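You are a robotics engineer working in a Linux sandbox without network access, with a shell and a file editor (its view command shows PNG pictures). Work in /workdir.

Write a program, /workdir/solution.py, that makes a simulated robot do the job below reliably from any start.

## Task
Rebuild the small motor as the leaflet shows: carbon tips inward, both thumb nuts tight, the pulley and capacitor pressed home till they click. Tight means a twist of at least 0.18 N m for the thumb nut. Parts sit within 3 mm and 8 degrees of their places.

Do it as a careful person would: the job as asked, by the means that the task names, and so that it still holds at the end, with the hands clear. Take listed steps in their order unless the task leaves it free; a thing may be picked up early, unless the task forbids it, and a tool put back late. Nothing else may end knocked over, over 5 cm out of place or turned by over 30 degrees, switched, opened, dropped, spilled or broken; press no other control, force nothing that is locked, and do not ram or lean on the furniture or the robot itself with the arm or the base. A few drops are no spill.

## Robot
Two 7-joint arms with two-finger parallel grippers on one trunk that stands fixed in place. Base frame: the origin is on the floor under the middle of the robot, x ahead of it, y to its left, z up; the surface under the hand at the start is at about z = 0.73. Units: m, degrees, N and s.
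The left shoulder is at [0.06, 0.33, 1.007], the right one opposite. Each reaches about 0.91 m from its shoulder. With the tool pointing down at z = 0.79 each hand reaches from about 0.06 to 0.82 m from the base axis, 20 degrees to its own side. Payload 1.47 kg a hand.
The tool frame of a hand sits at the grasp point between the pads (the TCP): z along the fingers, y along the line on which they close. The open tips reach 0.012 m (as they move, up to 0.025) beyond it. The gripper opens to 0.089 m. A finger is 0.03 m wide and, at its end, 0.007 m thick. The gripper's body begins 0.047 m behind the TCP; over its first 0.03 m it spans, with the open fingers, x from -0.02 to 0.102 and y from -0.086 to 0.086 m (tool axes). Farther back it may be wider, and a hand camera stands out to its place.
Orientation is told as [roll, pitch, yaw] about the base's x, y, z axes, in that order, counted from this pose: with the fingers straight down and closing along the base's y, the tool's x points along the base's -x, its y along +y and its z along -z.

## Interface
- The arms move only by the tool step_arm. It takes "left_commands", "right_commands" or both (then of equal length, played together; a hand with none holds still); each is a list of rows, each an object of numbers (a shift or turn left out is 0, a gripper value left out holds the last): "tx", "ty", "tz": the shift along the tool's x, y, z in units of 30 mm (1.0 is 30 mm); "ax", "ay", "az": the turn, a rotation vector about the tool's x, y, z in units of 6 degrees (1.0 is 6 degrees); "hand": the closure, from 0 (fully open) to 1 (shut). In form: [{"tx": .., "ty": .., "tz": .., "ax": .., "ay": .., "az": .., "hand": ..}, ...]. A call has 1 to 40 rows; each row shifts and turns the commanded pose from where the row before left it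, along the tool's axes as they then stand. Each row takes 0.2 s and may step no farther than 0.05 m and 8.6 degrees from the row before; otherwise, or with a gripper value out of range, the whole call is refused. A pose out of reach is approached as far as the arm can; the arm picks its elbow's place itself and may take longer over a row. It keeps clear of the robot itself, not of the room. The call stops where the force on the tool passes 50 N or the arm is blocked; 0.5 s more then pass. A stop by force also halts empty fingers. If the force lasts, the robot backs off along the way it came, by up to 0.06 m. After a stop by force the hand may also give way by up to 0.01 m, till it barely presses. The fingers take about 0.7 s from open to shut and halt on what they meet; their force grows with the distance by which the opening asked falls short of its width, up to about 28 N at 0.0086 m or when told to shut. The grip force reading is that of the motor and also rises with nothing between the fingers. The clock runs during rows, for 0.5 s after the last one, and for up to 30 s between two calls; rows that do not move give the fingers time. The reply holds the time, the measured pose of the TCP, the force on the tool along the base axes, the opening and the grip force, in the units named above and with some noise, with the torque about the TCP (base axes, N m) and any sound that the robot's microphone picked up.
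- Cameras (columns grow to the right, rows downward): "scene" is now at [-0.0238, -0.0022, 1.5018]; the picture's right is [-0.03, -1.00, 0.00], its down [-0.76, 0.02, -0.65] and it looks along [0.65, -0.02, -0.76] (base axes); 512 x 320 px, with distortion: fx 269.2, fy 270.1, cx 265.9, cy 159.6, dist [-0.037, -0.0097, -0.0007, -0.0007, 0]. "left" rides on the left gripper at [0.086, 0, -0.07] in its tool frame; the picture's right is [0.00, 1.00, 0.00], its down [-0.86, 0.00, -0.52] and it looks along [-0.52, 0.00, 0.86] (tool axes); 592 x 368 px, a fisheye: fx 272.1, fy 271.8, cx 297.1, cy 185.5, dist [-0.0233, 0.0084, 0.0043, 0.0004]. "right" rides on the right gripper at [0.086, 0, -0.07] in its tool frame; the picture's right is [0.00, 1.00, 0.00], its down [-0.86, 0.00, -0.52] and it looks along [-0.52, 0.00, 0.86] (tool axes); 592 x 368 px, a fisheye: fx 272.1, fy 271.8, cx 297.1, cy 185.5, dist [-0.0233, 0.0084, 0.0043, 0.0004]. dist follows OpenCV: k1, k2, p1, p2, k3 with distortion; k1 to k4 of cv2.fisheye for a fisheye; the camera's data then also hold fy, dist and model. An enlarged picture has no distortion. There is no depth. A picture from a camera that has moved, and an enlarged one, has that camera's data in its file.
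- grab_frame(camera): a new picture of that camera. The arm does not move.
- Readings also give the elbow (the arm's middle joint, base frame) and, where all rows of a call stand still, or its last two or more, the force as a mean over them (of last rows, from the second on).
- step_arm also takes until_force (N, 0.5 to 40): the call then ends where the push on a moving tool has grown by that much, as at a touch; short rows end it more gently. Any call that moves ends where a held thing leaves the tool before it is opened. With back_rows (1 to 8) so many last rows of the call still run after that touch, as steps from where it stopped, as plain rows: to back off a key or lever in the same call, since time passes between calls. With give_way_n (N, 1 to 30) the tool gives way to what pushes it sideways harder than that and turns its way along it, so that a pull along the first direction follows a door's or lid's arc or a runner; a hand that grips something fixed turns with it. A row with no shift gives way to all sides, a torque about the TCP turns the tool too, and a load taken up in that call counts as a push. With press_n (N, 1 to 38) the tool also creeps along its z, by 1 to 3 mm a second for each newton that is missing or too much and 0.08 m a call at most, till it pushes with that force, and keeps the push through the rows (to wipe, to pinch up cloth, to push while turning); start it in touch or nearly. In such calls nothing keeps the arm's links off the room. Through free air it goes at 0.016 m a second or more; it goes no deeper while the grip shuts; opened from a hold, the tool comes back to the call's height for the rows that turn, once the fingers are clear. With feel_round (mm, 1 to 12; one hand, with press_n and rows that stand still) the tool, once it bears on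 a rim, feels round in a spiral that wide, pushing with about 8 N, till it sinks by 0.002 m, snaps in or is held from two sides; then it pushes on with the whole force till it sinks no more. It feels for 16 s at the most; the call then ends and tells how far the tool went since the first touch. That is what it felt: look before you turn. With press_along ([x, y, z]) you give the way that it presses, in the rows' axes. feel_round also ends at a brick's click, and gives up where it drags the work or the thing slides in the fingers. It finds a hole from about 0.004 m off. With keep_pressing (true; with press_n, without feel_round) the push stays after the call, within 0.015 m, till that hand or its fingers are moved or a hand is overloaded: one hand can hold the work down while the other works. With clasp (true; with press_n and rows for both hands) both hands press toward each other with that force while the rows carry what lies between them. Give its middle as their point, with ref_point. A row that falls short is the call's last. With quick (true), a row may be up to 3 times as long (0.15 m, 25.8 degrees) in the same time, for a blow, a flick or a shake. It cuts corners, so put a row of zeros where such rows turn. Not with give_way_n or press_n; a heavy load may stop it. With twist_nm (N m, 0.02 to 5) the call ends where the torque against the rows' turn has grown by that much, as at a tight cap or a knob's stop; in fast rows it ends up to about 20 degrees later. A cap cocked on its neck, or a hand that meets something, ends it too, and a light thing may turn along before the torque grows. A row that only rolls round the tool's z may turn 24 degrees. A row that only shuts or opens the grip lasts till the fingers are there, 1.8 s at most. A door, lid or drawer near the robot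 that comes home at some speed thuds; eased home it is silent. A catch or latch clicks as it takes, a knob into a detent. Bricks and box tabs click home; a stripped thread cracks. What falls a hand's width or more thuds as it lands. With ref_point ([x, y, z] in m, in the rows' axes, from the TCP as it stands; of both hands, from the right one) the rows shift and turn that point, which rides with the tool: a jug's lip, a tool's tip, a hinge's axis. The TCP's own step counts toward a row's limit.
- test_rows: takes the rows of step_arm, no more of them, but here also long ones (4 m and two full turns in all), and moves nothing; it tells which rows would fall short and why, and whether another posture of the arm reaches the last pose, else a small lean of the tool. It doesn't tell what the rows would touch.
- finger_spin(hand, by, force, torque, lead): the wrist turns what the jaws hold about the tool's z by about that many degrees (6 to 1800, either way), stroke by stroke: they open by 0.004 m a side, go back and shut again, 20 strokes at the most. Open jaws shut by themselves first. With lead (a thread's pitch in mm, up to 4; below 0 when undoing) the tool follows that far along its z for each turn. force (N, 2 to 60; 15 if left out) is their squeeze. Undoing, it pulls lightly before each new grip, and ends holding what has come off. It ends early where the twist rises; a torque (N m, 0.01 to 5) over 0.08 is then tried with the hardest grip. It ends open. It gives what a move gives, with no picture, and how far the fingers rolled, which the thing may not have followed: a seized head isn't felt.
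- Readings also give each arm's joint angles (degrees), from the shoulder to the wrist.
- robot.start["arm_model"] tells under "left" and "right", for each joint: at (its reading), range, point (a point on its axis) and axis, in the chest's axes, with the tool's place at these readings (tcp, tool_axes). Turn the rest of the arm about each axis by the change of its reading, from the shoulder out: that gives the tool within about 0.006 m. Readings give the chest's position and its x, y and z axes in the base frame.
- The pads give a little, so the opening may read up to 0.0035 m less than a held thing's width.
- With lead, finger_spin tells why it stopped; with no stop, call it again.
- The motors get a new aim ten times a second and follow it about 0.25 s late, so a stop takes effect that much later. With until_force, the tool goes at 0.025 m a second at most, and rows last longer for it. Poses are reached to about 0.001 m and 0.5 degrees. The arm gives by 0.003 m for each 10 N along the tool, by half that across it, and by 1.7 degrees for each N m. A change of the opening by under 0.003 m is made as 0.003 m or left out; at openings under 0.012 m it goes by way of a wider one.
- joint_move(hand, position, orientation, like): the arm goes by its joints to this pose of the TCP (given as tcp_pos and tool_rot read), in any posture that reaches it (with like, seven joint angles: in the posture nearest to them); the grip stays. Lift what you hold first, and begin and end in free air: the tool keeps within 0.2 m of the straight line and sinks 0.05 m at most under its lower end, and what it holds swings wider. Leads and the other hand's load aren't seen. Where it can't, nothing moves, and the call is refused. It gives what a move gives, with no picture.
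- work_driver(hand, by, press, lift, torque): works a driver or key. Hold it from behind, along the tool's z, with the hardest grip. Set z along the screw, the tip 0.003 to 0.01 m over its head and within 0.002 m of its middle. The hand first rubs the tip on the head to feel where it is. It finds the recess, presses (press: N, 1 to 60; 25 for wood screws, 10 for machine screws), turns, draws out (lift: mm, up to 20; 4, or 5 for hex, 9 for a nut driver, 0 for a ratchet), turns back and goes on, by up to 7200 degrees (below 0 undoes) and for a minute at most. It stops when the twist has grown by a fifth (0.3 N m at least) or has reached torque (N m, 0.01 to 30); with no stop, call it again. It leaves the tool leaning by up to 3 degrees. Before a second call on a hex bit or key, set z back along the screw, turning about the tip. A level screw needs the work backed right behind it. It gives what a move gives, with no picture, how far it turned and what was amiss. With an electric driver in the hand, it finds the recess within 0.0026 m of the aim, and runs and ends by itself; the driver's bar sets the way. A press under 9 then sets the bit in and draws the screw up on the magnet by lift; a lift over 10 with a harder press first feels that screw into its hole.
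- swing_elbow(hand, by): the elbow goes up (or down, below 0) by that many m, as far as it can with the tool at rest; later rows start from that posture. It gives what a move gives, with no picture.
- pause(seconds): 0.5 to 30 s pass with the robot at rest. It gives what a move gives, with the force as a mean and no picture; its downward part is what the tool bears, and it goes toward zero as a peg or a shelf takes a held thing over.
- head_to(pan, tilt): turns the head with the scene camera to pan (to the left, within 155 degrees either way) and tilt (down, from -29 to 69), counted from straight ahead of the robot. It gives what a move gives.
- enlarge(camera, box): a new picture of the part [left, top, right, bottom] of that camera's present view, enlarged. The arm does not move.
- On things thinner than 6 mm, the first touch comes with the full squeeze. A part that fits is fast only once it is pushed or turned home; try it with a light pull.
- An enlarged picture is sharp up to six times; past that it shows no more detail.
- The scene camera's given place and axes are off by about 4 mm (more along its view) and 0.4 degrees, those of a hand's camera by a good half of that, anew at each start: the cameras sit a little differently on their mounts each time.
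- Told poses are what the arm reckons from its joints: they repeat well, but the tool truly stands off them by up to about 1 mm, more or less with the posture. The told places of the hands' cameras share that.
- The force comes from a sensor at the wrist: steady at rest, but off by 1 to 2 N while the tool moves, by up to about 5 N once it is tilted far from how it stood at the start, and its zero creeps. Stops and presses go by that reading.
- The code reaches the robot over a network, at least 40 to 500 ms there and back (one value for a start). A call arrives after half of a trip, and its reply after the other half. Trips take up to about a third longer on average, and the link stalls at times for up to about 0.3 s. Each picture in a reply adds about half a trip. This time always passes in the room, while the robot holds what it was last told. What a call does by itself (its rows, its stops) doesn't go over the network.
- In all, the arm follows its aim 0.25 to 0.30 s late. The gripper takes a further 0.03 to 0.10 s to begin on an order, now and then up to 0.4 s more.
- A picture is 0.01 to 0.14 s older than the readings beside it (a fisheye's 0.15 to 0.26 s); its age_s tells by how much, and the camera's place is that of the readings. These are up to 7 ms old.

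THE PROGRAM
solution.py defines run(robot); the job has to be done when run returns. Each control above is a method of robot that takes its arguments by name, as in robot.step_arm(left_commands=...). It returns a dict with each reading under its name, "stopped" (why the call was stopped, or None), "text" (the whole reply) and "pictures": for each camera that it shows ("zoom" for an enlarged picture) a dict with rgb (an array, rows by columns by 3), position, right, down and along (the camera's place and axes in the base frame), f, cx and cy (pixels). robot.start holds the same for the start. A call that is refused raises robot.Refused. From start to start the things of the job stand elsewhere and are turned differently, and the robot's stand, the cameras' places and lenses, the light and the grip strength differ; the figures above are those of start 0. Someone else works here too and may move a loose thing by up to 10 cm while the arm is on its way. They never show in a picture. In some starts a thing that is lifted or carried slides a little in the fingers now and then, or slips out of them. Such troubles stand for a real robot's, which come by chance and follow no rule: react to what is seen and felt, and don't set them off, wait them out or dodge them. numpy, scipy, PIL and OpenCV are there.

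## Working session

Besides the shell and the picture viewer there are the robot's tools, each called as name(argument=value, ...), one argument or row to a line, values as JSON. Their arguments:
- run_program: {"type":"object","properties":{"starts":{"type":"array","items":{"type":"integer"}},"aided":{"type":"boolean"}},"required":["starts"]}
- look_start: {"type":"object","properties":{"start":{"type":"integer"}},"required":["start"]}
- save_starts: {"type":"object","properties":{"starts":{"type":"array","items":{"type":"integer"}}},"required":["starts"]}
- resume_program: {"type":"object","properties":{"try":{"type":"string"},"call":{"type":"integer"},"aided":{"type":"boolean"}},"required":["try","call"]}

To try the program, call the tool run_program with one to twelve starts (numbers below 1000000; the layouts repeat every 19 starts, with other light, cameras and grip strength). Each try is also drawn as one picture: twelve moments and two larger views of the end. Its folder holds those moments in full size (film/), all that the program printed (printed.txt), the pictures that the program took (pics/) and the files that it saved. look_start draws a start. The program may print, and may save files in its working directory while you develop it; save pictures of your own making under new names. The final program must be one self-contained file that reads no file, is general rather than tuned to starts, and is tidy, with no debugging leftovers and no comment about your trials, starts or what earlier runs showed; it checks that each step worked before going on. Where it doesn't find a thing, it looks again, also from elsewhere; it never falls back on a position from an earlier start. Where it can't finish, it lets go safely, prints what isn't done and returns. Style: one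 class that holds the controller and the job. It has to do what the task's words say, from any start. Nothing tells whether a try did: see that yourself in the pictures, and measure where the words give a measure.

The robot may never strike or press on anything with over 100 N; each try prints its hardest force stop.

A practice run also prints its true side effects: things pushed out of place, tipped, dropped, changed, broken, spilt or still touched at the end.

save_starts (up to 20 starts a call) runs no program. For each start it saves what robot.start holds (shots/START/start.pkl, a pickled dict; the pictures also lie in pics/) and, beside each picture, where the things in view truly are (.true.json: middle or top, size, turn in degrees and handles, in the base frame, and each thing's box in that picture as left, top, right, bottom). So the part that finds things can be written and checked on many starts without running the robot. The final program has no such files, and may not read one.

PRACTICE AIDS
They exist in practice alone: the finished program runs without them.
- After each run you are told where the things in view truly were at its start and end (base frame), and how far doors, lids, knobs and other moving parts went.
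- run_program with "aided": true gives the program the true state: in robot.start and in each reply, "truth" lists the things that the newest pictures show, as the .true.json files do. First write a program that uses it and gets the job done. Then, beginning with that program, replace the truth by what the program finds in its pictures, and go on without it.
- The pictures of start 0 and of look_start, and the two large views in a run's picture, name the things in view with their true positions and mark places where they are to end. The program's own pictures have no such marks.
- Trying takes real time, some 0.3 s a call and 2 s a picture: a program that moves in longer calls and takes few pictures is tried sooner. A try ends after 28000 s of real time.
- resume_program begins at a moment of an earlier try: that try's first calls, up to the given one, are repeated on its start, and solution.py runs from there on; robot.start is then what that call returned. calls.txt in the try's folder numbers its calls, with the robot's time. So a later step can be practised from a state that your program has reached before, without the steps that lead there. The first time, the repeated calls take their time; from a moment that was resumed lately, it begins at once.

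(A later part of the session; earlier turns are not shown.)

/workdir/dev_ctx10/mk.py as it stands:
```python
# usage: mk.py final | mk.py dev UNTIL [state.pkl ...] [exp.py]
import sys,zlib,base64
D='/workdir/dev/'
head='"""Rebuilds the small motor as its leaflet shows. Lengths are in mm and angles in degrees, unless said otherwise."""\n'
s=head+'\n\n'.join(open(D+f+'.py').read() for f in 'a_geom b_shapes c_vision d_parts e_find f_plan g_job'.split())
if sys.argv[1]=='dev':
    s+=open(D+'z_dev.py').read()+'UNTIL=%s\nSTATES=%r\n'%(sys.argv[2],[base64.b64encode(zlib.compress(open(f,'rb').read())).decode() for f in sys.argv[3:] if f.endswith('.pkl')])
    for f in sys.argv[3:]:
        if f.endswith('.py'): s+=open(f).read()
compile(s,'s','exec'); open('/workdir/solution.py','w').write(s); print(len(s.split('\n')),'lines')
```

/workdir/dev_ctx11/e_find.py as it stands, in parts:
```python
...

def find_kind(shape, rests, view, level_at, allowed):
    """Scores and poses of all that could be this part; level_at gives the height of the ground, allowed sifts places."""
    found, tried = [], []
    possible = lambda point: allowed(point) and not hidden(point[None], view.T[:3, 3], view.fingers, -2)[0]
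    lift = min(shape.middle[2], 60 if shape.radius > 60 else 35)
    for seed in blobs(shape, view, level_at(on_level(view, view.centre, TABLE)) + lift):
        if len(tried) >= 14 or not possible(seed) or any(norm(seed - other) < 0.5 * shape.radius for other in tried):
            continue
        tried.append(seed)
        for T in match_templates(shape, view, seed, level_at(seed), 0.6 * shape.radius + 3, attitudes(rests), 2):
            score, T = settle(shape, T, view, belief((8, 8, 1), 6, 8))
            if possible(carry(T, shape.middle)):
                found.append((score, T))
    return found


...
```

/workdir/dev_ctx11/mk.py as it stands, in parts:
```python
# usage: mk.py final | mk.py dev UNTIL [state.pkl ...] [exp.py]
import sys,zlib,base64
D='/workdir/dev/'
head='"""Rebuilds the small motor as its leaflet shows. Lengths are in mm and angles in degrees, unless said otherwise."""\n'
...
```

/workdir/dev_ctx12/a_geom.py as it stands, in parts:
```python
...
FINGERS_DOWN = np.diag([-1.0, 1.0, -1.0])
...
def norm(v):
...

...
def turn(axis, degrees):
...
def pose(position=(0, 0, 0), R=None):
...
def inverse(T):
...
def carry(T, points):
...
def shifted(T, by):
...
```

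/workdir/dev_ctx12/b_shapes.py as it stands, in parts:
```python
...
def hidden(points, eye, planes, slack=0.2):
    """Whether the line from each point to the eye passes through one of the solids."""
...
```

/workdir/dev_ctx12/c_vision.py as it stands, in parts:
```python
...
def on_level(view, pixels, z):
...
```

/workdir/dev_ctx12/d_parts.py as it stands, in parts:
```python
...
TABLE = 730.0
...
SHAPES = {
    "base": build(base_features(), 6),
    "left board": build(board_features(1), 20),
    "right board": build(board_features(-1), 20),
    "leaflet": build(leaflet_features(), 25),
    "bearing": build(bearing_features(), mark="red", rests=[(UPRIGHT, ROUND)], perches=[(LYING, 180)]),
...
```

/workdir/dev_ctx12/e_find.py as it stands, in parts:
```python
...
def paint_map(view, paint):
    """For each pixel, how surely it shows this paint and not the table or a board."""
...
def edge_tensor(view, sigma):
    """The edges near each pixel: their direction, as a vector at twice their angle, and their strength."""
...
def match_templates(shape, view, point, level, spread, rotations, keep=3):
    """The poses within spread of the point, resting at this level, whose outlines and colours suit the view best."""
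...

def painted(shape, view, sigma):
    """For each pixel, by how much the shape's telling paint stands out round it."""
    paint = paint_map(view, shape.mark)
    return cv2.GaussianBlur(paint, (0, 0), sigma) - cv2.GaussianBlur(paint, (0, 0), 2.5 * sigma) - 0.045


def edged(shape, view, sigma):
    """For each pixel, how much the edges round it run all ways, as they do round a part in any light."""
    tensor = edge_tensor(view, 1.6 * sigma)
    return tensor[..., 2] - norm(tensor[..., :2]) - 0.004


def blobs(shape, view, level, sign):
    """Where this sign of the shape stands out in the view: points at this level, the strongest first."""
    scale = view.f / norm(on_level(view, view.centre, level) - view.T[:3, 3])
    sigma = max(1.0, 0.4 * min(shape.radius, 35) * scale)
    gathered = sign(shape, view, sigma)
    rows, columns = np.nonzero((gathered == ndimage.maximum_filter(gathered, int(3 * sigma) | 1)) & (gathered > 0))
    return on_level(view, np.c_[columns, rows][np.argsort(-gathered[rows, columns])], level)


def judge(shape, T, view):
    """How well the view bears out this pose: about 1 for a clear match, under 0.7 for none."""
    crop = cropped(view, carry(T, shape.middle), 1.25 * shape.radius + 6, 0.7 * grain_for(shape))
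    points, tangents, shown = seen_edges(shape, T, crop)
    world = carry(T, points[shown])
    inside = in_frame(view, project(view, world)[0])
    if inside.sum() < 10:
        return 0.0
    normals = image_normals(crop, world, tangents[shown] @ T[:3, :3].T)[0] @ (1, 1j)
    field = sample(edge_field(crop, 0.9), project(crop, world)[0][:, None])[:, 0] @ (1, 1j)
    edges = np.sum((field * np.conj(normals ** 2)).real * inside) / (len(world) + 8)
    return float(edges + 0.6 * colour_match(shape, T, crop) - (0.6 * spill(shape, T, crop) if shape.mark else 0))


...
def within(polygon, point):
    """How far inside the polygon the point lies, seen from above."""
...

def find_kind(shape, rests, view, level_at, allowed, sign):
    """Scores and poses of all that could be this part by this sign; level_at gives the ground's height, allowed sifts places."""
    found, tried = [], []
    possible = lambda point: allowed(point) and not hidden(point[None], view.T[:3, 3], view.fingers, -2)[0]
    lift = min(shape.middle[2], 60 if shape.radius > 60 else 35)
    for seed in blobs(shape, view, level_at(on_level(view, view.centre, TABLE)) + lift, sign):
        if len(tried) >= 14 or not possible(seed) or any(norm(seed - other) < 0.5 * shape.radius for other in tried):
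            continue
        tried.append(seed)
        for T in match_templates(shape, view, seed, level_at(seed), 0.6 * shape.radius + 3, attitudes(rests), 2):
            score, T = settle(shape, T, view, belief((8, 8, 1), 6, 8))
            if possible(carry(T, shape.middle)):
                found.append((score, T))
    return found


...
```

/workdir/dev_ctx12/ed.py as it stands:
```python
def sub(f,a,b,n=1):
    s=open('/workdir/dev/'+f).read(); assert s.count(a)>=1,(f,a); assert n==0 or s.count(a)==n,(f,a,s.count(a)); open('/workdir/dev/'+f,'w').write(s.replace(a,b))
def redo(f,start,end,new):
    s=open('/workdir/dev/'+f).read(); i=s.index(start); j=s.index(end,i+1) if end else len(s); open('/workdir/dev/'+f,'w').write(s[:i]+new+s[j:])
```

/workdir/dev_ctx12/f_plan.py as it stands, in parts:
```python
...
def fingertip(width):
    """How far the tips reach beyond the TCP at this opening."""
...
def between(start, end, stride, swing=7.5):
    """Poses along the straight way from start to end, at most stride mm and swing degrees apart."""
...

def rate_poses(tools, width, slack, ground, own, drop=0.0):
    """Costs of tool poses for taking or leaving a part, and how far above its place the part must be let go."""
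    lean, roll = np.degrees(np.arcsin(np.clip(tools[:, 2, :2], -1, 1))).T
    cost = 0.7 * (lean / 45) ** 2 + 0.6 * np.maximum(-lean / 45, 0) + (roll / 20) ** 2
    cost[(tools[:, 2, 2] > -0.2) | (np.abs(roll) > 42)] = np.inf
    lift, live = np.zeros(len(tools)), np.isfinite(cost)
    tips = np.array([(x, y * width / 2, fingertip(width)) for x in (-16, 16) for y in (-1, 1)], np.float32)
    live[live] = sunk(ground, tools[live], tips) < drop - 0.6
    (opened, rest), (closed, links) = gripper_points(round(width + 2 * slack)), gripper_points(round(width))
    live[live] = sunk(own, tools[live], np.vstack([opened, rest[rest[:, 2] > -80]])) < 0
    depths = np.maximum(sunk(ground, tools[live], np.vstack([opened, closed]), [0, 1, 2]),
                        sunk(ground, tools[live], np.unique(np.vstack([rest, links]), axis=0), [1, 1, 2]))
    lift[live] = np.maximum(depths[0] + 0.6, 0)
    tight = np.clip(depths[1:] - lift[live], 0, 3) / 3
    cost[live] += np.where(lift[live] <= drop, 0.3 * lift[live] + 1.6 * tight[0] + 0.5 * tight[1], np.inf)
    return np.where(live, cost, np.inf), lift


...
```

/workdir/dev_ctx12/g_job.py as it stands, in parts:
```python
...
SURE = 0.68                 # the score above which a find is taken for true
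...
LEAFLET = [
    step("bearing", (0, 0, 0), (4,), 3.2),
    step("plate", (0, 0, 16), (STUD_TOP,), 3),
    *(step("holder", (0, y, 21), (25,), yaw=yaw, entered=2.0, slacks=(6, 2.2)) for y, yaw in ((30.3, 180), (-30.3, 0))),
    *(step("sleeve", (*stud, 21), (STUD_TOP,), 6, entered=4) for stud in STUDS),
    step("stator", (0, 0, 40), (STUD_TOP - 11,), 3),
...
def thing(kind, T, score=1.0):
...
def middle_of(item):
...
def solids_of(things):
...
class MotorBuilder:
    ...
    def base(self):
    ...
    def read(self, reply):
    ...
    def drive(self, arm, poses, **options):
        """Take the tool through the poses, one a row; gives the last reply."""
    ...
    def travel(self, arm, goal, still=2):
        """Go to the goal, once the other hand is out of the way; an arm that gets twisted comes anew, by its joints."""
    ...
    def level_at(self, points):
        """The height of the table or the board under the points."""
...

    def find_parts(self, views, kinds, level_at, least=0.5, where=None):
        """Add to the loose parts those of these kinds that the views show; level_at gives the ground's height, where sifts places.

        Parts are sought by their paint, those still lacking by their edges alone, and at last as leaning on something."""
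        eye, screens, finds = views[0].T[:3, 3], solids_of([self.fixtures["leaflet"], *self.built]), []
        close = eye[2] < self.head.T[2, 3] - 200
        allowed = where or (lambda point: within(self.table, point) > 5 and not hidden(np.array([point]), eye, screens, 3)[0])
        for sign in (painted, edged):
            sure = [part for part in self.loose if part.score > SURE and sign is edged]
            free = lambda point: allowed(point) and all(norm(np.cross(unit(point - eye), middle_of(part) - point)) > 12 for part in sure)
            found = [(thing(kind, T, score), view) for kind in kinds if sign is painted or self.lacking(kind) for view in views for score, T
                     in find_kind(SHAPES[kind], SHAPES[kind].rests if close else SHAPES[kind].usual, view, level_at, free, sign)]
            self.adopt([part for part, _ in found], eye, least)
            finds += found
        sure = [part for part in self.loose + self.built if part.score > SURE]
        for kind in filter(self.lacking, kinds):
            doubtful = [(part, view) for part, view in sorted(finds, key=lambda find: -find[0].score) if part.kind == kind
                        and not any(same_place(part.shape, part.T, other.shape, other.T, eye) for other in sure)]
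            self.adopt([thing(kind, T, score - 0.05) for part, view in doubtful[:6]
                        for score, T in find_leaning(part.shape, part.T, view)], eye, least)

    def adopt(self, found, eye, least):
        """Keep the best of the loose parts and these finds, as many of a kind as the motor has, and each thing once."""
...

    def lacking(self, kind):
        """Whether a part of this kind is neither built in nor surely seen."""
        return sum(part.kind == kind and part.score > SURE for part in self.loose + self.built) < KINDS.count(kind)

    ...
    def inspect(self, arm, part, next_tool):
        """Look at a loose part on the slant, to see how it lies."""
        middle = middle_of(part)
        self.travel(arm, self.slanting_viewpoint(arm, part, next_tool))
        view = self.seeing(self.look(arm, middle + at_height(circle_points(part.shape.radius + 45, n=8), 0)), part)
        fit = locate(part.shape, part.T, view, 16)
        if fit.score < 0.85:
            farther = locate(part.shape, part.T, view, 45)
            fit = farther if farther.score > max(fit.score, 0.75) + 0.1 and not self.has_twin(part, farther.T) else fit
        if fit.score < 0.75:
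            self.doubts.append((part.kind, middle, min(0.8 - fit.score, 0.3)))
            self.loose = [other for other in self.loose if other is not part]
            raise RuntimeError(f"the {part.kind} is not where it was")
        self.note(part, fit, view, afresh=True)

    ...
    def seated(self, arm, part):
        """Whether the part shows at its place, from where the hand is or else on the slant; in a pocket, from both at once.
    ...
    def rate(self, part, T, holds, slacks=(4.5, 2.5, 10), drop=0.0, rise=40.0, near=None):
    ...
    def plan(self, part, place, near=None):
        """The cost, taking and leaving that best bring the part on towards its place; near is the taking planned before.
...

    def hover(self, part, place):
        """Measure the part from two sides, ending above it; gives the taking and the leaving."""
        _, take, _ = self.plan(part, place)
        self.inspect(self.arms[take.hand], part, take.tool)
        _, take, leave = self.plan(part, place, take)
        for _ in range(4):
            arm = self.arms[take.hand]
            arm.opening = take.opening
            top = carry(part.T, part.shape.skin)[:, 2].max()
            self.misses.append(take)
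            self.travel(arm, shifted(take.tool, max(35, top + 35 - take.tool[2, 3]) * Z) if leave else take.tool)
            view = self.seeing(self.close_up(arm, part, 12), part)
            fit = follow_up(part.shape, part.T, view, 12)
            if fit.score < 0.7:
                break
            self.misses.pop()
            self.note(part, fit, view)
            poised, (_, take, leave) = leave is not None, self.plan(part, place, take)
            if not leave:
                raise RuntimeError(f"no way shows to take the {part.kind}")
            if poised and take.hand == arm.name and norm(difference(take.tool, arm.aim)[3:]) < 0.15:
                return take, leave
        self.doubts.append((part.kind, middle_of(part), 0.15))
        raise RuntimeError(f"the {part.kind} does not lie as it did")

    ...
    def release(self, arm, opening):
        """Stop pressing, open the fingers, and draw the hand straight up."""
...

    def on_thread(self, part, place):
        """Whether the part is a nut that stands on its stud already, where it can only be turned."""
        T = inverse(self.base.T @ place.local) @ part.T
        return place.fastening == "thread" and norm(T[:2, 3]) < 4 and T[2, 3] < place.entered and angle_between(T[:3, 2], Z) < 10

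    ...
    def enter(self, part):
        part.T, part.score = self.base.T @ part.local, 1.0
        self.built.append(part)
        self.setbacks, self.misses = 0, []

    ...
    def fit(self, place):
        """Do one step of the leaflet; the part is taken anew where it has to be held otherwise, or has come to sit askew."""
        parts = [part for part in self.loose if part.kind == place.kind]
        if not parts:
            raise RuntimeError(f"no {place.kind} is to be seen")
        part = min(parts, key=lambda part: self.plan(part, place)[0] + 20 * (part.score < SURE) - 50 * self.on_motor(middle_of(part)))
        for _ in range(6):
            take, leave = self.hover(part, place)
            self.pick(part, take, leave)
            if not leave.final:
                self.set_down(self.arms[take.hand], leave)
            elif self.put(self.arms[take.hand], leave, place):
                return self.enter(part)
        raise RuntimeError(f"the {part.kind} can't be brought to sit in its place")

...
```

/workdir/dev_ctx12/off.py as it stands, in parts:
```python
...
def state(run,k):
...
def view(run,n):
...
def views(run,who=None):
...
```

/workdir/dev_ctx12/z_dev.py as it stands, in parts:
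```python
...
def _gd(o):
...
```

```bash
cd /workdir; cat > /tmp/e3.py <<'EOF'
exec(open('/workdir/dev/ed.py').read())
G='g_job.py'; E='e_find.py'; F='f_plan.py'
redo(G,'    def find_parts(self, views','        sure = [part for part in self.loose + self.built if part.score > SURE]\n        for kind in filter','''    def find_parts(self, views, kinds, level_at, least=0.5, where=None):
        """Add to the loose parts those of these kinds that the views show; level_at gives the ground's height, where sifts places."""
        eye, screens = views[0].T[:3, 3], solids_of([self.fixtures["leaflet"], *self.built])
        close = eye[2] < self.head.T[2, 3] - 200
        allowed = where or (lambda point: within(self.table, point) > 5 and not hidden(np.array([point]), eye, screens, 3)[0])
        finds = [(thing(kind, T, score), view) for kind in kinds for view in views for score, T in
                 find_kind(SHAPES[kind], SHAPES[kind].rests if close else SHAPES[kind].usual, view, level_at, allowed)]
        self.adopt([part for part, _ in finds], eye, least)
''')
redo(E,'def painted(shape','def judge(','''def painted(shape, view, sigma):
    """For each pixel, by how much the shape's telling paint stands out round it."""
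    paint = paint_map(view, shape.mark)
    return cv2.GaussianBlur(paint, (0, 0), sigma) - cv2.GaussianBlur(paint, (0, 0), 2.5 * sigma) - 0.045


def cluttered(view, sigma):
    """For each pixel, how much the edges round it run all ways."""
    tensor = edge_tensor(view, 1.6 * sigma)
    return tensor[..., 2] - norm(tensor[..., :2]) - 0.012


def seeds(shape, view, level, possible):
    """The likeliest points at this level for the shape: by its paint, and as a sunlit board looks cream, by edges too."""
    scale = view.f / norm(on_level(view, view.centre, level) - view.T[:3, 3])
    sigma, chosen = max(1.0, 0.4 * min(shape.radius, 35) * scale), []
    signs = [painted(shape, view, sigma)] + ([cluttered(view, sigma)] if shape.mark == "cream" else [])
    for most, sign in zip((14, 28), signs):
        rows, columns = np.nonzero((sign == ndimage.maximum_filter(sign, int(3 * sigma) | 1)) & (sign > 0))
        for point in on_level(view, np.c_[columns, rows][np.argsort(-sign[rows, columns])], level):
            if len(chosen) < most and possible(point) and all(norm(point - other) > 0.5 * shape.radius for other in chosen):
                chosen.append(point)
    return chosen


''')
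redo(E,'def find_kind(','        for T in match_templates(shape, view, seed','''def find_kind(shape, rests, view, level_at, allowed):
    """Scores and poses of all that could be this part; level_at gives the height of the ground, allowed sifts places."""
    found, lift = [], min(shape.middle[2], 60 if shape.radius > 60 else 35)
    possible = lambda point: allowed(point) and not hidden(point[None], view.T[:3, 3], view.fingers, -2)[0]
    for seed in seeds(shape, view, level_at(on_level(view, view.centre, TABLE)) + lift, possible):
''')
sub(F,'''def rate_poses(''','''def tamping_hold(lean):
    """No true hold, but the fingertips just above a bearing, to both sides of the shaft."""
    R = turn(Y, lean) @ FINGERS_DOWN
    return SimpleNamespace(T=pose(11 * Z - R @ (-15 * np.sign(R[2, 0]), 0, fingertip(17)), R), width=17)


def rate_poses(''')
sub(G,'''    def hover(self, part, place):
        """Measure the part from two sides, ending above it; gives the taking and the leaving."""
        _, take, _ = self.plan(part, place)
        self.inspect(self.arms[take.hand], part, take.tool)
        _, take, leave = self.plan(part, place, take)
''','''    def hover(self, part, place, take):
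        """Measure the part from above the place where it is to be taken; gives the taking and the leaving."""
        _, take, leave = self.plan(part, place, take)
''')
sub(G,'''            take, leave = self.hover(part, place)
''','''            _, take, _ = self.plan(part, place)
            self.inspect(self.arms[take.hand], part, take.tool)
            if self.stuck(part, place) and self.tamp(part, place):
                return self.enter(part)
            take, leave = self.hover(part, place, take)
''')
sub(G,'''    def on_thread(self, part, place):''','''    def stuck(self, part, place):
        """Whether the part is a bearing that has come to a halt in the mouth of its pocket."""
        off = carry(inverse(self.base.T @ place.local), middle_of(part)) - part.shape.middle
        return part.kind == "bearing" and norm(off[:2]) < 3.5 and off[2] < 6.5 and abs(part.T[2, 2]) > 0.96

    def tamp(self, part, place):
        """Press a stuck bearing down with the fingertips; whether it then sits."""
        holds = [tamping_hold(lean) for lean in (0, 15, 30, 45, -30, -45)]
        press = min(self.rate(part, self.base.T @ place.local, holds, (0,)), key=lambda option: option.cost)
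        if press.cost == np.inf:
            return False
        arm, part.local = self.arms[press.hand], place.local
        arm.opening = press.opening
        self.travel(arm, shifted(press.tool, 35 * Z))
        self.drive(arm, between(arm.aim, shifted(press.tool, -7 * Z), 2), until_force=12)
        self.release(arm, press.opening)
        return self.seated(arm, part)

    def on_thread(self, part, place):''')
sub(G,'''            self.loose = [other for other in self.loose if other is not part]
            raise''','''            self.forget(part)
            raise''')
sub(G,'''        self.loose = [other for other in self.loose if other is not part]
        arm.load = part''','''        self.forget(part)
        arm.load = part''')
sub(G,'''        self.built.append(part)
''','''        self.forget(part)
        self.built.append(part)
''')
sub(G,'''    def lacking(self, kind):''','''    def forget(self, part):
        self.loose = [other for other in self.loose if other is not part]

    def lacking(self, kind):''')
EOF
python /tmp/e3.py; grep -a -A2 "locate sc0.[78]" runs/02[1-8]*/log.txt | grep -a "note" | sed 's/  */ /g; s/log.txt.//' | cut -c6-150 | head -30
cat > /tmp/t7.py <<'EOF'
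exec(open('/workdir/dev/off.py').read())
def L(*a): pass
for run in ['036_start%d'%s for s in (201,204,208,210,205,200)]+['026_start81','035_start1011','035_start1055']:
  for k in (0,14):
    if not os.path.exists('/workdir/runs/%s/state%02d.pkl'%(run,k)): continue
    b=state(run,k); pl=LEAFLET[k]; p=thing('bearing',b.base.T@shifted(pl.local,3*Z))
    holds = [tamping_hold(lean) for lean in (0, 15, 30, 45, -30, -45)]
    o=min(b.rate(p,b.base.T@pl.local,holds,(0,)),key=lambda o:o.cost)
    print(run,k,b.stuck(p,pl),np.round(b.base.T[:3,3]),o.hand,_gd(o),o.opening,np.round(o.tool[:3,3]))
EOF
python /tmp/t7.py
```

```text
021_start45/[193 482] note rotor sc0.83 [ 565.2 -388.8 749.5] z[ 1. -0.01 0. ] ERR[-1.8 -0.8 0.5] tilt 90.0/90
022_start64/[213 495] note rotor sc0.85 [ 562.6 -389.5 752. ] z[ 1. -0.01 0.02] ERR[-1.4 -2.5 3. ] tilt 88.8/90
024_start79/[422 1282] note washer sc0.80 [796. 233.7 735. ] z[0.2 0.22 0.96] ERR[ 141. 243.7 -123. ] tilt 17.1/0
024_start85/[199 553] note rotor sc0.86 [ 786.1 -426.4 801.8] z[-0.01 -0.04 1. ] ERR[ 0.1 -1.4 1.8] tilt 2.2/0
025_start82/[309 711] note washer sc0.86 [559. 88.7 860.6] z[ 0.05 -0.09 1. ] ERR[ 4. -1.3 2.6] tilt 5.7/0
028_start93/[187 462] note rotor sc0.85 [ 638.4 -103.1 810.4] z[ 0.01 -0.06 1. ] ERR[-0.6 -1.1 1.4] tilt 3.5/0
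036_start201 0 True [555.   1. 744.] left yaw-180 lean45 roll-0 c0.7 l0.0 17.0 [548.   1. 783.]
036_start201 14 True [555.   1. 744.] left yaw-210 lean-0 roll0 c0.5 l0.0 17.0 [555.   1. 893.]
036_start204 0 True [654.   0. 744.] left yaw-180 lean45 roll-0 c0.7 l0.0 17.0 [646.   0. 783.]
036_start204 14 True [654.  -0. 743.] right yaw-150 lean15 roll-0 c0.6 l0.0 17.0 [661.   4. 895.]
036_start208 0 True [704. 150. 744.] left yaw-180 lean45 roll-0 c0.7 l0.0 17.0 [697. 150. 783.]
036_start208 14 True [705. 150. 744.] left yaw-210 lean15 roll-0 c0.6 l0.0 17.0 [712. 146. 896.]
036_start210 0 True [653. -51. 744.] right yaw-180 lean45 roll0 c0.7 l0.0 17.0 [646. -51. 783.]
036_start210 14 True [653. -51. 744.] right yaw-135 lean15 roll-0 c0.6 l0.0 17.0 [659. -45. 896.]
036_start205 0 True [554. -51. 744.] right yaw-180 lean45 roll0 c0.7 l0.0 17.0 [547. -51. 783.]
036_start205 14 True [553. -50. 744.] right yaw-150 lean-0 roll-0 c0.5 l0.0 17.0 [554. -50. 893.]
036_start200 0 True [554. 150. 744.] left yaw-180 lean45 roll-0 c1.0 l0.0 17.0 [547. 150. 783.]
036_start200 14 True [555. 150. 744.] left yaw-210 lean-0 roll0 c0.5 l0.0 17.0 [555. 150. 893.]
035_start1011 0 True [556. -50. 744.] right yaw-180 lean45 roll-0 c0.7 l0.0 17.0 [548. -50. 783.]
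035_start1011 14 True [556. -50. 744.] right yaw-150 lean-0 roll0 c0.5 l0.0 17.0 [556. -50. 893.]
035_start1055 0 True [557. 150. 744.] left yaw-180 lean45 roll0 c1.0 l0.0 17.0 [550. 150. 784.]
035_start1055 14 True [555. 149. 744.] left yaw-210 lean-0 roll0 c0.5 l0.0 17.0 [555. 149. 893.]
```

```bash
cd /workdir; ls runs/036_start201/state1*; python dev/mk.py dev 16 runs/036_start201/state14_355.pkl; grep -n "^ *355\b" runs/036_start201/calls.txt | cut -c1-200
```

```text
runs/036_start201/state10.pkl
runs/036_start201/state11.pkl
runs/036_start201/state12.pkl
runs/036_start201/state13.pkl
runs/036_start201/state13_307.pkl
runs/036_start201/state13_314.pkl
runs/036_start201/state14.pkl
runs/036_start201/state14_355.pkl
runs/036_start201/state14_364.pkl
runs/036_start201/state14_368.pkl
runs/036_start201/state14_375.pkl
runs/036_start201/state14_379.pkl
runs/036_start201/state14_386.pkl
runs/036_start201/state14_394.pkl
runs/036_start201/state14_401.pkl
runs/036_start201/state14_405.pkl
runs/036_start201/state14_419.pkl
runs/036_start201/state14_427.pkl
runs/036_start201/state14_437.pkl
runs/036_start201/state14_441.pkl
runs/036_start201/state14_448.pkl
runs/036_start201/state14_452.pkl
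runs/036_start201/state14_460.pkl
runs/036_start201/state14_472.pkl
runs/036_start201/state14_482.pkl
2381 lines
355:355 785.5 s enlarge
```

resume_program(
  try="036_start201",
  call=355,
  aided=true,
)

```text
start 201: the program ran to its end; ended at 1056 s after 63 calls; force stops 0; side effects: none; picture: runs/037_start201/film.png
truly, at the start (base frame, m): ball bearing middle [0.399, 0.301, 0.741], turned -146.0 degrees; ball bearing middle [0.47, -0.17, 0.746], turned -90.0 degrees; brush plate middle [0.49, 0.32, 0.751], turned -90.0 degrees; brush holder middle [0.491, 0.174, 0.747], turned -114.0 degrees; brush holder middle [0.461, 0.108, 0.738], turned 128.0 degrees; spacer sleeve middle [0.446, 0.241, 0.754], turned -150.0 degrees; spacer sleeve middle [0.376, 0.239, 0.745], turned -134.0 degrees; spacer sleeve middle [0.499, -0.346, 0.754], turned 99.0 degrees; spacer sleeve middle [0.484, -0.112, 0.745], turned -106.0 degrees; small stator middle [0.626, 0.285, 0.762], turned -60.0 degrees; wound rotor middle [0.704, -0.19, 0.8], turned 14.0 degrees; cooling fan middle [0.63, -0.335, 0.748], turned -90.0 degrees; bearing bracket middle [0.514, -0.26, 0.755], turned -90.0 degrees; washer middle [0.492, -0.235, 0.748], turned -92.0 degrees; washer middle [0.493, -0.285, 0.748], turned -90.0 degrees; thumb nut middle [0.516, -0.157, 0.747], turned -16.0 degrees
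truly, at the end (base frame, m): ball bearing middle [0.555, 0.0, 0.861], turned -78.0 degrees; ball bearing middle [0.555, 0.0, 0.748], turned -45.0 degrees; brush plate middle [0.555, 0.0, 0.764], turned -90.0 degrees; brush holder middle [0.582, 0.001, 0.773], turned -90.0 degrees; brush holder middle [0.528, 0.0, 0.773], turned 90.0 degrees; spacer sleeve middle [0.555, -0.04, 0.78], turned 149.0 degrees; spacer sleeve middle [0.555, -0.04, 0.834], turned 121.0 degrees; spacer sleeve middle [0.555, 0.04, 0.834], turned -159.0 degrees; spacer sleeve middle [0.555, 0.04, 0.78], turned -100.0 degrees; small stator middle [0.555, 0.001, 0.807], turned -90.0 degrees; wound rotor middle [0.555, 0.0, 0.815], turned 28.0 degrees; cooling fan middle [0.555, 0.001, 0.839], turned -30.0 degrees; bearing bracket middle [0.555, 0.0, 0.855], turned 90.0 degrees; washer middle [0.555, -0.04, 0.858], turned -101.0 degrees; washer middle [0.555, 0.04, 0.858], turned 67.0 degrees; thumb nut middle [0.516, -0.157, 0.747], turned -16.0 degrees
built 16 t 1056.2 calls 418 cpu 25
```

```bash
cd /workdir; sed 's/  */ /g; s/M \[[^]]*\]//' runs/037_start201/log.txt | grep -av "fit fit_base\|fit sits\| off \| view " | cut -c1-190 | head -42
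```

```text
[355 0] ==== STEP 14 bearing call 355 recover
[356 790] step_a l 18 [ 331.3 582.1 1009.4] F [-0.2 0.1 0.1]  w38.8 
[362 790] PARTS 1s
[363 796] step_a l 17 [641.1 195.5 930.4] F [-0.2 -0.7 0. ]  w38.8 
[364 796] SITS True 1 ERR[ 1. -0.1 -2.6] tilt 0.0/5
[366 801] step_a l 14 [360.4 -84.2 931.2] F [ 0.4 -0.4 -0.2]  w38.8 
[367 801] SITS False 2 ERR[ 0.7 -0.3 -2.4] tilt 0.1/5
[367 801] ==== STEP 14 bearing call 367 
[368 811] step_a l 23 [ 329.3 580.2 1008.4] F [-0.2 -0.5 0.1]  w38.8 
[369 815] step_a r 17 [ 638.7 -201.8 930.9] F [ 0.1 -0.4 -1. ]  w24.8 
[370 815] note bearing sc1.27 [554.4 3.5 862.9] z[ 0.04 -0.09 0.99] ERR[-0.6 3.5 -1.1] tilt 5.8/5
[370 815] spots [418. 2. 730.] [598. 302. 739.] [ 553. -493. 730.]
[371 824] step_a r 15 [ 329.2 -579. 1010.3] F [ 0.5 0.4 -0.5]  w24.8 
[372 829] step_a l 20 [541.7 11.5 928.8] F [ 0.1 -0.3 0.4]  w88.8 
[373 829] note bearing sc1.32 [556.4 -1. 866.6] z[ 0.04 -0.08 1. ] ERR[ 1.4 -1. 2.6] tilt 5.3/5
[373 829] plan bearing 4.1 left w 30 [ 0. 0. 27.] yaw-229 lean-5 roll-1 c1.6 l0.0 | yaw-210 lean-0 roll-0 c1.0 l3.2 
[374 833] step_a l 9 [557.4 -2.6 924.3] F [-0.6 -0.1 0.6]  w39.2 
[375 833] note bearing sc1.28 [556.1 -1.3 865.1] z[ 0.04 -0.1 0.99] ERR[ 1.1 -1.3 1.1] tilt 5.9/5
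[375 833] plan bearing 3.4 left w 30 [ 0. 0. 29.] yaw-234 lean-6 roll-2 c0.1 l0.0 | yaw-210 lean-0 roll-0 c0.5 l1.7 
[376 834] step_a l 2 [556.6 -4.1 924.3] F [-0.5 0.1 0.3]  w39.2 
[377 836] step_a l 9 {'until_force': 6} [556.6 -3. 889.1] F [0. 0.4 0.4]  w39.2 
[378 838] step_a l 1 [556.6 -3.1 889.3] F [-0.6 0.1 0.8]  w29.3 
[379 840] step_a l 8 [533.9 12.8 922.9] F [-0.1 -0.5 -0.2]  w29.3 
[381 840] held sup0.89 sc1.16
[381 840] sight bearing [0.3 0.1 0.5] [-0.4 0.5 0. ] ERR[ 1.7 -0.8 1.2] tilt 0.7/2
[382 842] step_a l 2 [555. 0.3 923. ] F [-0.2 -0.3 -0.5]  w29.3 
[383 843] step_a l 2 [555.8 -1. 921.2] F [ 0.1 -0.1 0. ]  w29.3 
[384 844] step_a l 2 [555.1 0.2 921. ] F [0. 0. 0.]  w29.3 
[385 845] step_a l 2 [555. 0.3 921. ] F [-0.3 0. 0.1]  w29.3 
[386 849] step_a l 16 {'until_force': 6} [554.9 -0.5 887.6] F [ 0.4 -0.3 -0.2]  w29.3 
[386 849] SHORT 1.6 gate 29.0 end 1.7 dF [ 0.7 -0.3 -0.3]
[387 850] step_a l 1 [554.9 -0.5 887.7] F [ 0.1 -0.1 0.3]  w34.4 
[388 851] step_a l 4 [554.6 -0.5 927.3] F [-0.1 0.2 0.1]  w34.4 
[390 855] step_a l 12 [628.9 200.3 931. ] F [ 0.2 -0.8 0.1]  w34.4 
[391 855] SITS True 2 ERR[1.1 0.1 0.4] tilt 0.0/0
[391 855] ==== STEP 15 nut call 391 
[391 855] plan nut 1.8 right w 25.6 [ 0. 0. 34.] yaw-178 lean-3 roll0 c0.0 l0.0 | yaw-135 lean-0 roll-0 c0.0 l0.0 
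[391 855] plan nut 1.9 right w 25.6 [ 0. 0. 34.] yaw-210 lean1 roll-3 c0.1 l0.0 | yaw-135 lean-0 roll-0 c0.0 l0.0 
[391 855] plan nut 1.8 right w 25.6 [ 0. 0. 34.] yaw-178 lean-3 roll0 c0.0 l0.0 | yaw-135 lean-0 roll-0 c0.0 l0.0 
[392 862] step_a l 15 [ 329.8 580.9 1009.5] F [ 0. -0.2 0.2]  w34.4 
[393 866] step_a r 19 [530.1 -43.5 931.9] F [-0.2 0. -1.1]  w24.8 
[394 866] note nut sc1.10 [ 571.7 -250.4 746.9] z[-0. -0. 1.] ERR[ 55.7 -93.4 -0.1] tilt 0.0/0
```

```bash
cd /workdir; sed -i 's/norm(off\[:2\]) < 3.5 and off\[2\] < 6.5/norm(off[:2]) < 6 and off[2] < 7/' dev/g_job.py; python dev/mk.py dev 15 runs/036_start201/state14_355.pkl
```

```text
2381 lines
```

resume_program(
  try="036_start201",
  call=355,
  aided=true,
)

```text
start 201: the program ran to its end; ended at 837 s after 23 calls; force stops 0; side effects: none; picture: runs/038_start201/film.png
truly, at the start (base frame, m): ball bearing middle [0.399, 0.301, 0.741], turned -146.0 degrees; ball bearing middle [0.47, -0.17, 0.746], turned -90.0 degrees; brush plate middle [0.49, 0.32, 0.751], turned -90.0 degrees; brush holder middle [0.491, 0.174, 0.747], turned -114.0 degrees; brush holder middle [0.461, 0.108, 0.738], turned 128.0 degrees; spacer sleeve middle [0.446, 0.241, 0.754], turned -150.0 degrees; spacer sleeve middle [0.376, 0.239, 0.745], turned -134.0 degrees; spacer sleeve middle [0.499, -0.346, 0.754], turned 99.0 degrees; spacer sleeve middle [0.484, -0.112, 0.745], turned -106.0 degrees; small stator middle [0.626, 0.285, 0.762], turned -60.0 degrees; wound rotor middle [0.704, -0.19, 0.8], turned 14.0 degrees; cooling fan middle [0.63, -0.335, 0.748], turned -90.0 degrees; bearing bracket middle [0.514, -0.26, 0.755], turned -90.0 degrees; washer middle [0.492, -0.235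, 0.748], turned -92.0 degrees; washer middle [0.493, -0.285, 0.748], turned -90.0 degrees; thumb nut middle [0.516, -0.157, 0.747], turned -16.0 degrees
truly, at the end (base frame, m): ball bearing middle [0.555, 0.0, 0.861], turned -101.0 degrees; brush plate middle [0.555, 0.0, 0.764], turned -90.0 degrees; brush holder middle [0.582, 0.0, 0.773], turned -90.0 degrees; brush holder middle [0.528, 0.0, 0.773], turned 90.0 degrees; spacer sleeve middle [0.555, -0.04, 0.78], turned 149.0 degrees; spacer sleeve middle [0.555, -0.04, 0.834], turned 121.0 degrees; small stator middle [0.555, 0.0, 0.807], turned -90.0 degrees; wound rotor middle [0.555, 0.0, 0.815], turned 28.0 degrees; cooling fan middle [0.555, 0.001, 0.839], turned -30.0 degrees; bearing bracket middle [0.555, 0.0, 0.855], turned 90.0 degrees; washer middle [0.555, -0.04, 0.858], turned -101.0 degrees; washer middle [0.555, 0.04, 0.858], turned 68.0 degrees; thumb nut middle [0.516, -0.157, 0.747], turned -16.0 degrees; thumb nut middle [0.572, -0.252, 0.747], turned -94.0 degrees; belt pulley middle [0.393, -0.402, 0.74], turned -85.0 degrees; blue capacitor middle [0.681, 0.37, 0.751], turned -142.0 degrees
built 15 t 836.4 calls 378 cpu 16
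```

```bash
cd /workdir; sed 's/  */ /g; s/M \[[^]]*\]//' runs/038_start201/log.txt | grep -av "fit fit_base\|fit sits\| off \| view " | cut -c1-190 | tail -n +8 | head -30
```

```text
[367 802] ==== STEP 14 bearing call 367 
[368 813] step_a l 23 [ 330.2 580.9 1009.8] F [ 0.1 -0.2 0.3]  w38.8 
[369 817] step_a r 17 [ 640.4 -200.4 930.8] F [ 0.3 -0.4 -1. ]  w24.8 
[370 817] note bearing sc1.29 [555. 2. 864.] z[ 0.04 -0.09 0.99] ERR[-0. 2. 0.] tilt 5.7/5
[371 825] step_a r 13 [557. -1. 927.7] F [ 0.4 0.5 -0.3]  w16.8 
[372 830] step_a r 21 {'until_force': 12} [557.5 -0.1 890.6] F [-1.4 -1.1 6.8]  w16.8 
[373 831] step_a r 1 [557.1 -0.4 890.7] F [0.3 0.2 0.3]  w16.8 
[374 832] step_a r 1 [557.2 -0.4 890.7] F [0.1 0.3 0. ]  w16.8 
[375 833] step_a r 4 [556.9 -0.9 927.2] F [ 0.6 0.2 -0.7]  w16.8 
[377 836] step_a r 12 [ 628. -200.3 930.6] F [ 0.1 -0.4 -1.1]  w16.8 
[378 836] SITS True 2 ERR[0.1 1.8 0.5] tilt 0.0/0
[378 836] ==== STEP 15 nut call 378 
```

```bash
cd /workdir; grep -a "finger l\|finger r" runs/036_start200/log.txt | cut -c1-420; for r in runs/036_*; do echo "$r snaps $(grep -ac 'heard: snap' $r/log.txt) pops $(grep -ac 'heard: pop' $r/log.txt) other: $(grep -ao 'heard: [a-z, ]*' $r/log.txt | grep -av snap | cut -c8-14 | tr '\n' ' ') spins: $(grep -a 'finger [lr]' $r/log.txt | awk '{printf "%s%s ", $NF, ($0~/twist/?"T":"")}') maxF $(grep -ao 'F \[[^]]*\]' $r/log.txt | tr -d 'F[]' | awk '{f=sqrt($1*$1+$2*$2+$3*$3); if(f>m)m=f} END{print m}')"; done
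```

```text
[355 873]   finger l 0 {'by': 1800, 'force': 15, 'torque': 0.3, 'lead': 1.0} [554.4 189.8 893.3] F [ 0.   0.  -0.3] M [-0.01  0.   -0.01] w38.9  fingers rolled: 1060.0 strokes: 7 1060.0
[359 936]   finger l 0 {'by': 1800, 'force': 15, 'torque': 0.3, 'lead': 1.0} [555.7 189.8 892.8] F [-0.2  0.  -0.1] M [-0.01 -0.03 -0.01] w38.9  fingers rolled: 880.0 strokes: 6 880.0
[362 981]   finger l 0 {'by': 1800, 'force': 15, 'torque': 0.3, 'lead': 1.0} [554.6 190.6 893.3] F [0.  0.1 0. ] M [-0.04  0.01 -0.02] w39.1  fingers rolled: 280.0 strokes: 5 stopped: the twist at the wrist rose to the torque asked for 280.0
[379 1077]   finger l 0 {'by': 1800, 'force': 15, 'torque': 0.3, 'lead': 1.0} [555.5 109.7 896.6] F [ 0.   0.1 -0.2] M [-0.03  0.01 -0.02] w37.9  fingers rolled: 1040.0 strokes: 7 1040.0
[382 1139]   finger l 0 {'by': 1800, 'force': 15, 'torque': 0.3, 'lead': 1.0} [554.5 109.7 891.6] F [0.1 0.1 0.1] M [-0.03  0.02 -0.02] w37.9  fingers rolled: 930.0 strokes: 6 930.0
[385 1182]   finger l 0 {'by': 1800, 'force': 15, 'torque': 0.3, 'lead': 1.0} [555.  109.8 894.8] F [-0.1  0.2  0.1] M [-0.04 -0.01 -0.03] w37.7  fingers rolled: 207.0 strokes: 5 stopped: the twist at the wrist rose to the torque asked for 207.0
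runs/036_start1001 snaps 2 pops 0 other:  spins: 1070.0 910.0 183.0T 1100.0 900.0 182.0T  maxF 34.2083
runs/036_start200 snaps 2 pops 0 other:  spins: 1060.0 880.0 280.0T 1040.0 930.0 207.0T  maxF 30.7226
runs/036_start201 snaps 0 pops 0 other:  spins:  maxF 6.33561
runs/036_start202 snaps 2 pops 0 other:  spins: 1030.0 910.0 263.0T 1050.0 900.0 240.0T  maxF 34.9613
runs/036_start203 snaps 2 pops 0 other:  spins: 1060.0 900.0 254.0T 1080.0 920.0 244.0T  maxF 32.1877
runs/036_start204 snaps 2 pops 0 other: thud st  spins: 1060.0 890.0 262.0T 1070.0 910.0 205.0T  maxF 33.9134
runs/036_start205 snaps 2 pops 0 other: thud st  spins: 1080.0 920.0 209.0T 1110.0 900.0 140.0 1.0T  maxF 30.7247
runs/036_start206 snaps 2 pops 0 other:  spins: 1070.0 900.0 240.0T 1070.0 900.0 229.0T  maxF 32.8119
runs/036_start207 snaps 2 pops 0 other:  spins: 1070.0 900.0 214.0T 1060.0 910.0 240.0T  maxF 32.2766
runs/036_start208 snaps 2 pops 0 other:  spins: 1040.0 900.0 277.0T 1040.0 900.0 252.0T  maxF 30.4043
runs/036_start209 snaps 2 pops 0 other:  spins: 1070.0 900.0 222.0T 1090.0 890.0 212.0T  maxF 33.5336
runs/036_start210 snaps 2 pops 0 other:  spins: 1080.0 900.0 253.0T 1100.0 890.0 213.0T  maxF 33.5824
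```

```bash
cd /workdir; ls runs/036_start200/film | tail -5; cat > /tmp/ends.py <<'EOF'
# montage of the last hand picture and the last film frame of each run
import sys,glob,cv2,numpy as np
tiles=[]
for r in sys.argv[1:]:
    ps=sorted(glob.glob(r+'/pics/*.png')); 
    im=cv2.imread(r+'/film.png'); h=im.shape[0]
    a=cv2.resize(im[600:1000,120:520],(400,400))
    cv2.putText(a,r.split('_')[-1],(5,20),0,0.7,(0,255,255),2); tiles.append(a)
while len(tiles)%4: tiles.append(np.zeros_like(tiles[0]))
cv2.imwrite('/tmp/ends.png',np.vstack([np.hstack(tiles[i:i+4]) for i in range(0,len(tiles),4)]))
EOF
ls runs/036_start200/pics | tail -6; ls runs/036_start200 | grep -v "^v[0-9]\|^state"; python - <<'EOF'
import cv2,glob
for f in sorted(glob.glob('/workdir/runs/036_start200/film/*'))[-4:]: print(f,cv2.imread(f).shape)
EOF
```

```text
07_484s.png
08_679s.png
09_873s.png
10_1201s.png
11_1289s.png
463_zoom.json
463_zoom.png
469_zoom.json
469_zoom.png
470_zoom.json
470_zoom.png
calls.txt
film
film.png
log.txt
pics
printed.txt
solution.py
truth.pkl
/workdir/runs/036_start200/film/08_679s.png (400, 640, 3)
/workdir/runs/036_start200/film/09_873s.png (400, 640, 3)
/workdir/runs/036_start200/film/10_1201s.png (400, 640, 3)
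/workdir/runs/036_start200/film/11_1289s.png (400, 640, 3)
```

```bash
cd /workdir; cat > /tmp/ends.py <<'EOF'
# montage of the motor in the last film frame of each run
import sys,glob,cv2,numpy as np
tiles=[]
for r in sys.argv[1:]:
    im=cv2.imread(sorted(glob.glob(r+'/film/*'))[-1]); a=cv2.resize(im[120:280,220:420],(450,360),interpolation=cv2.INTER_CUBIC)
    a=np.uint8(np.clip(a*(95/a.mean()),0,255))
    cv2.putText(a,r.split('_')[-1],(5,20),0,0.7,(0,255,255),2); tiles.append(a)
while len(tiles)%4: tiles.append(np.zeros_like(tiles[0]))
cv2.imwrite('/tmp/ends.png',np.vstack([np.hstack(tiles[i:i+4]) for i in range(0,len(tiles),4)]))
EOF
python /tmp/ends.py runs/036_*
```

```text
(no output)
```

View /tmp/ends.png

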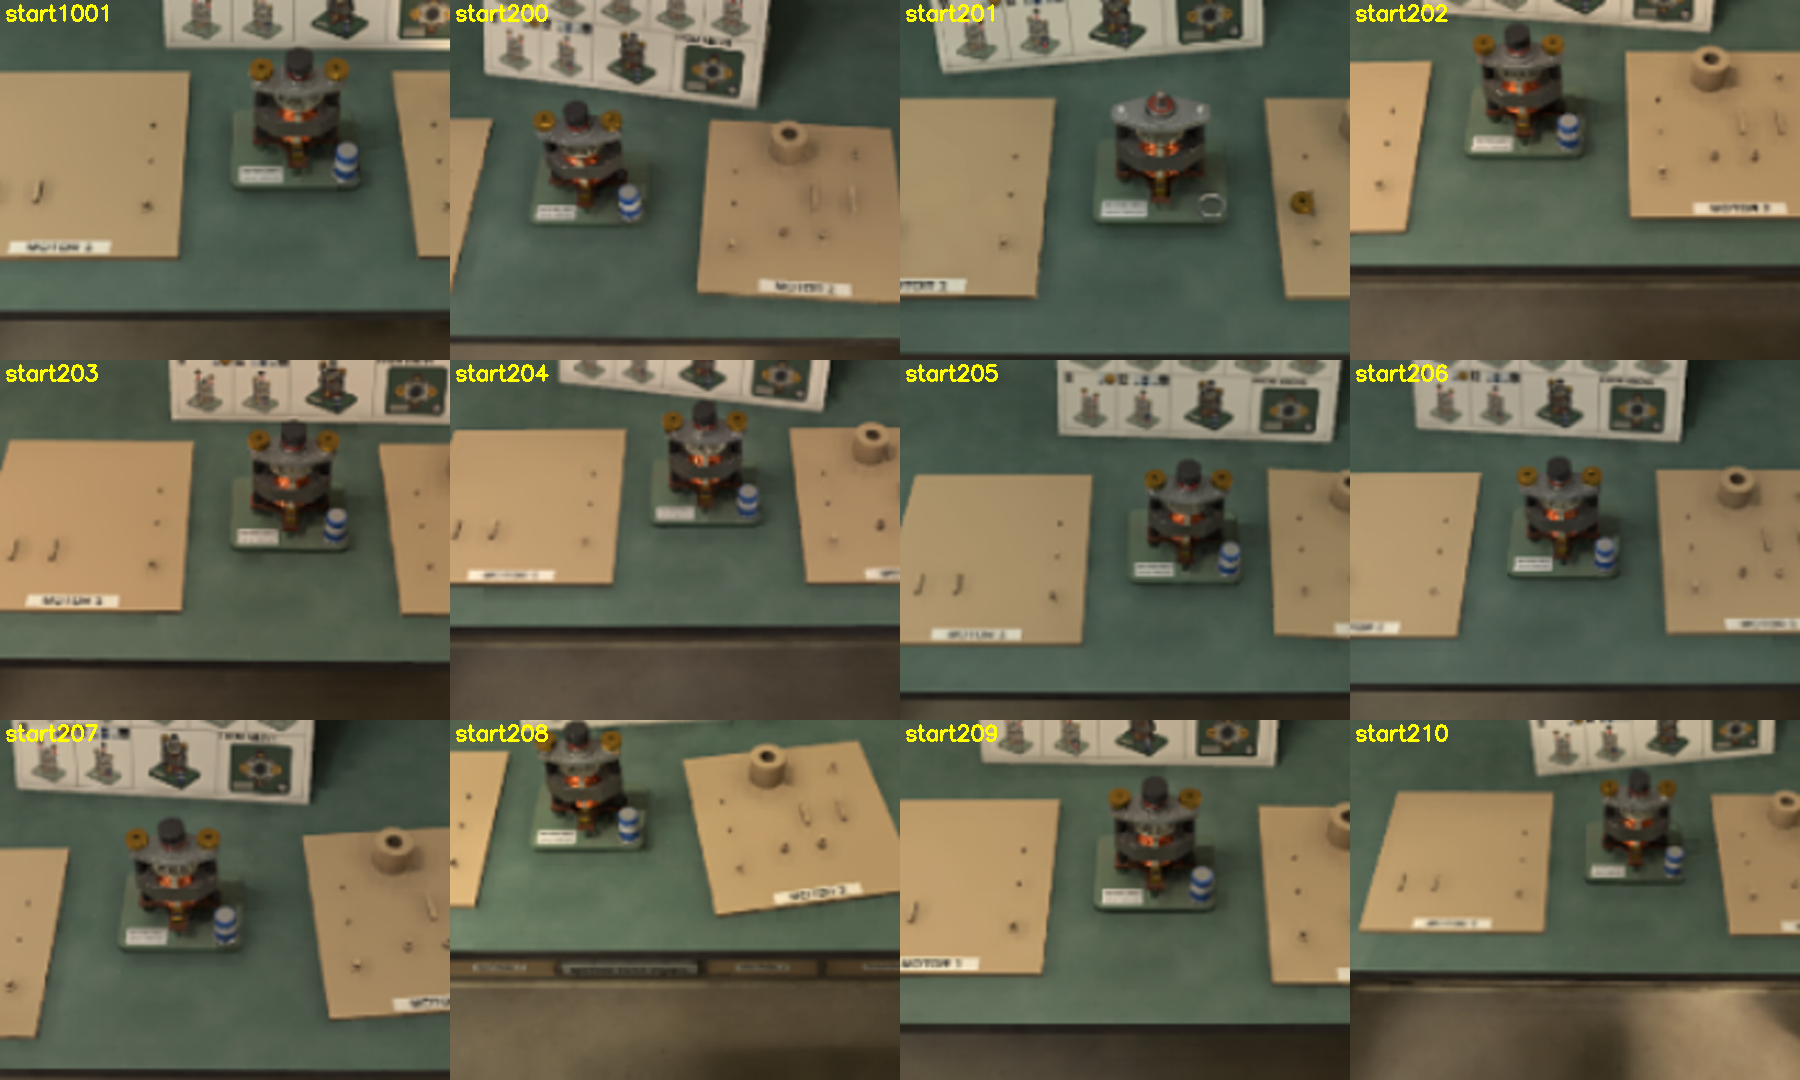

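```bash
cd /workdir; python dev/mk.py dev 19; rm -rf dev_ctx12; cp -r dev dev_ctx12; cp /tmp/ends.py dev/ends.py; rm -rf runs/01[4-9]_* runs/02[0-3]_*
```

```text
2381 lines
```

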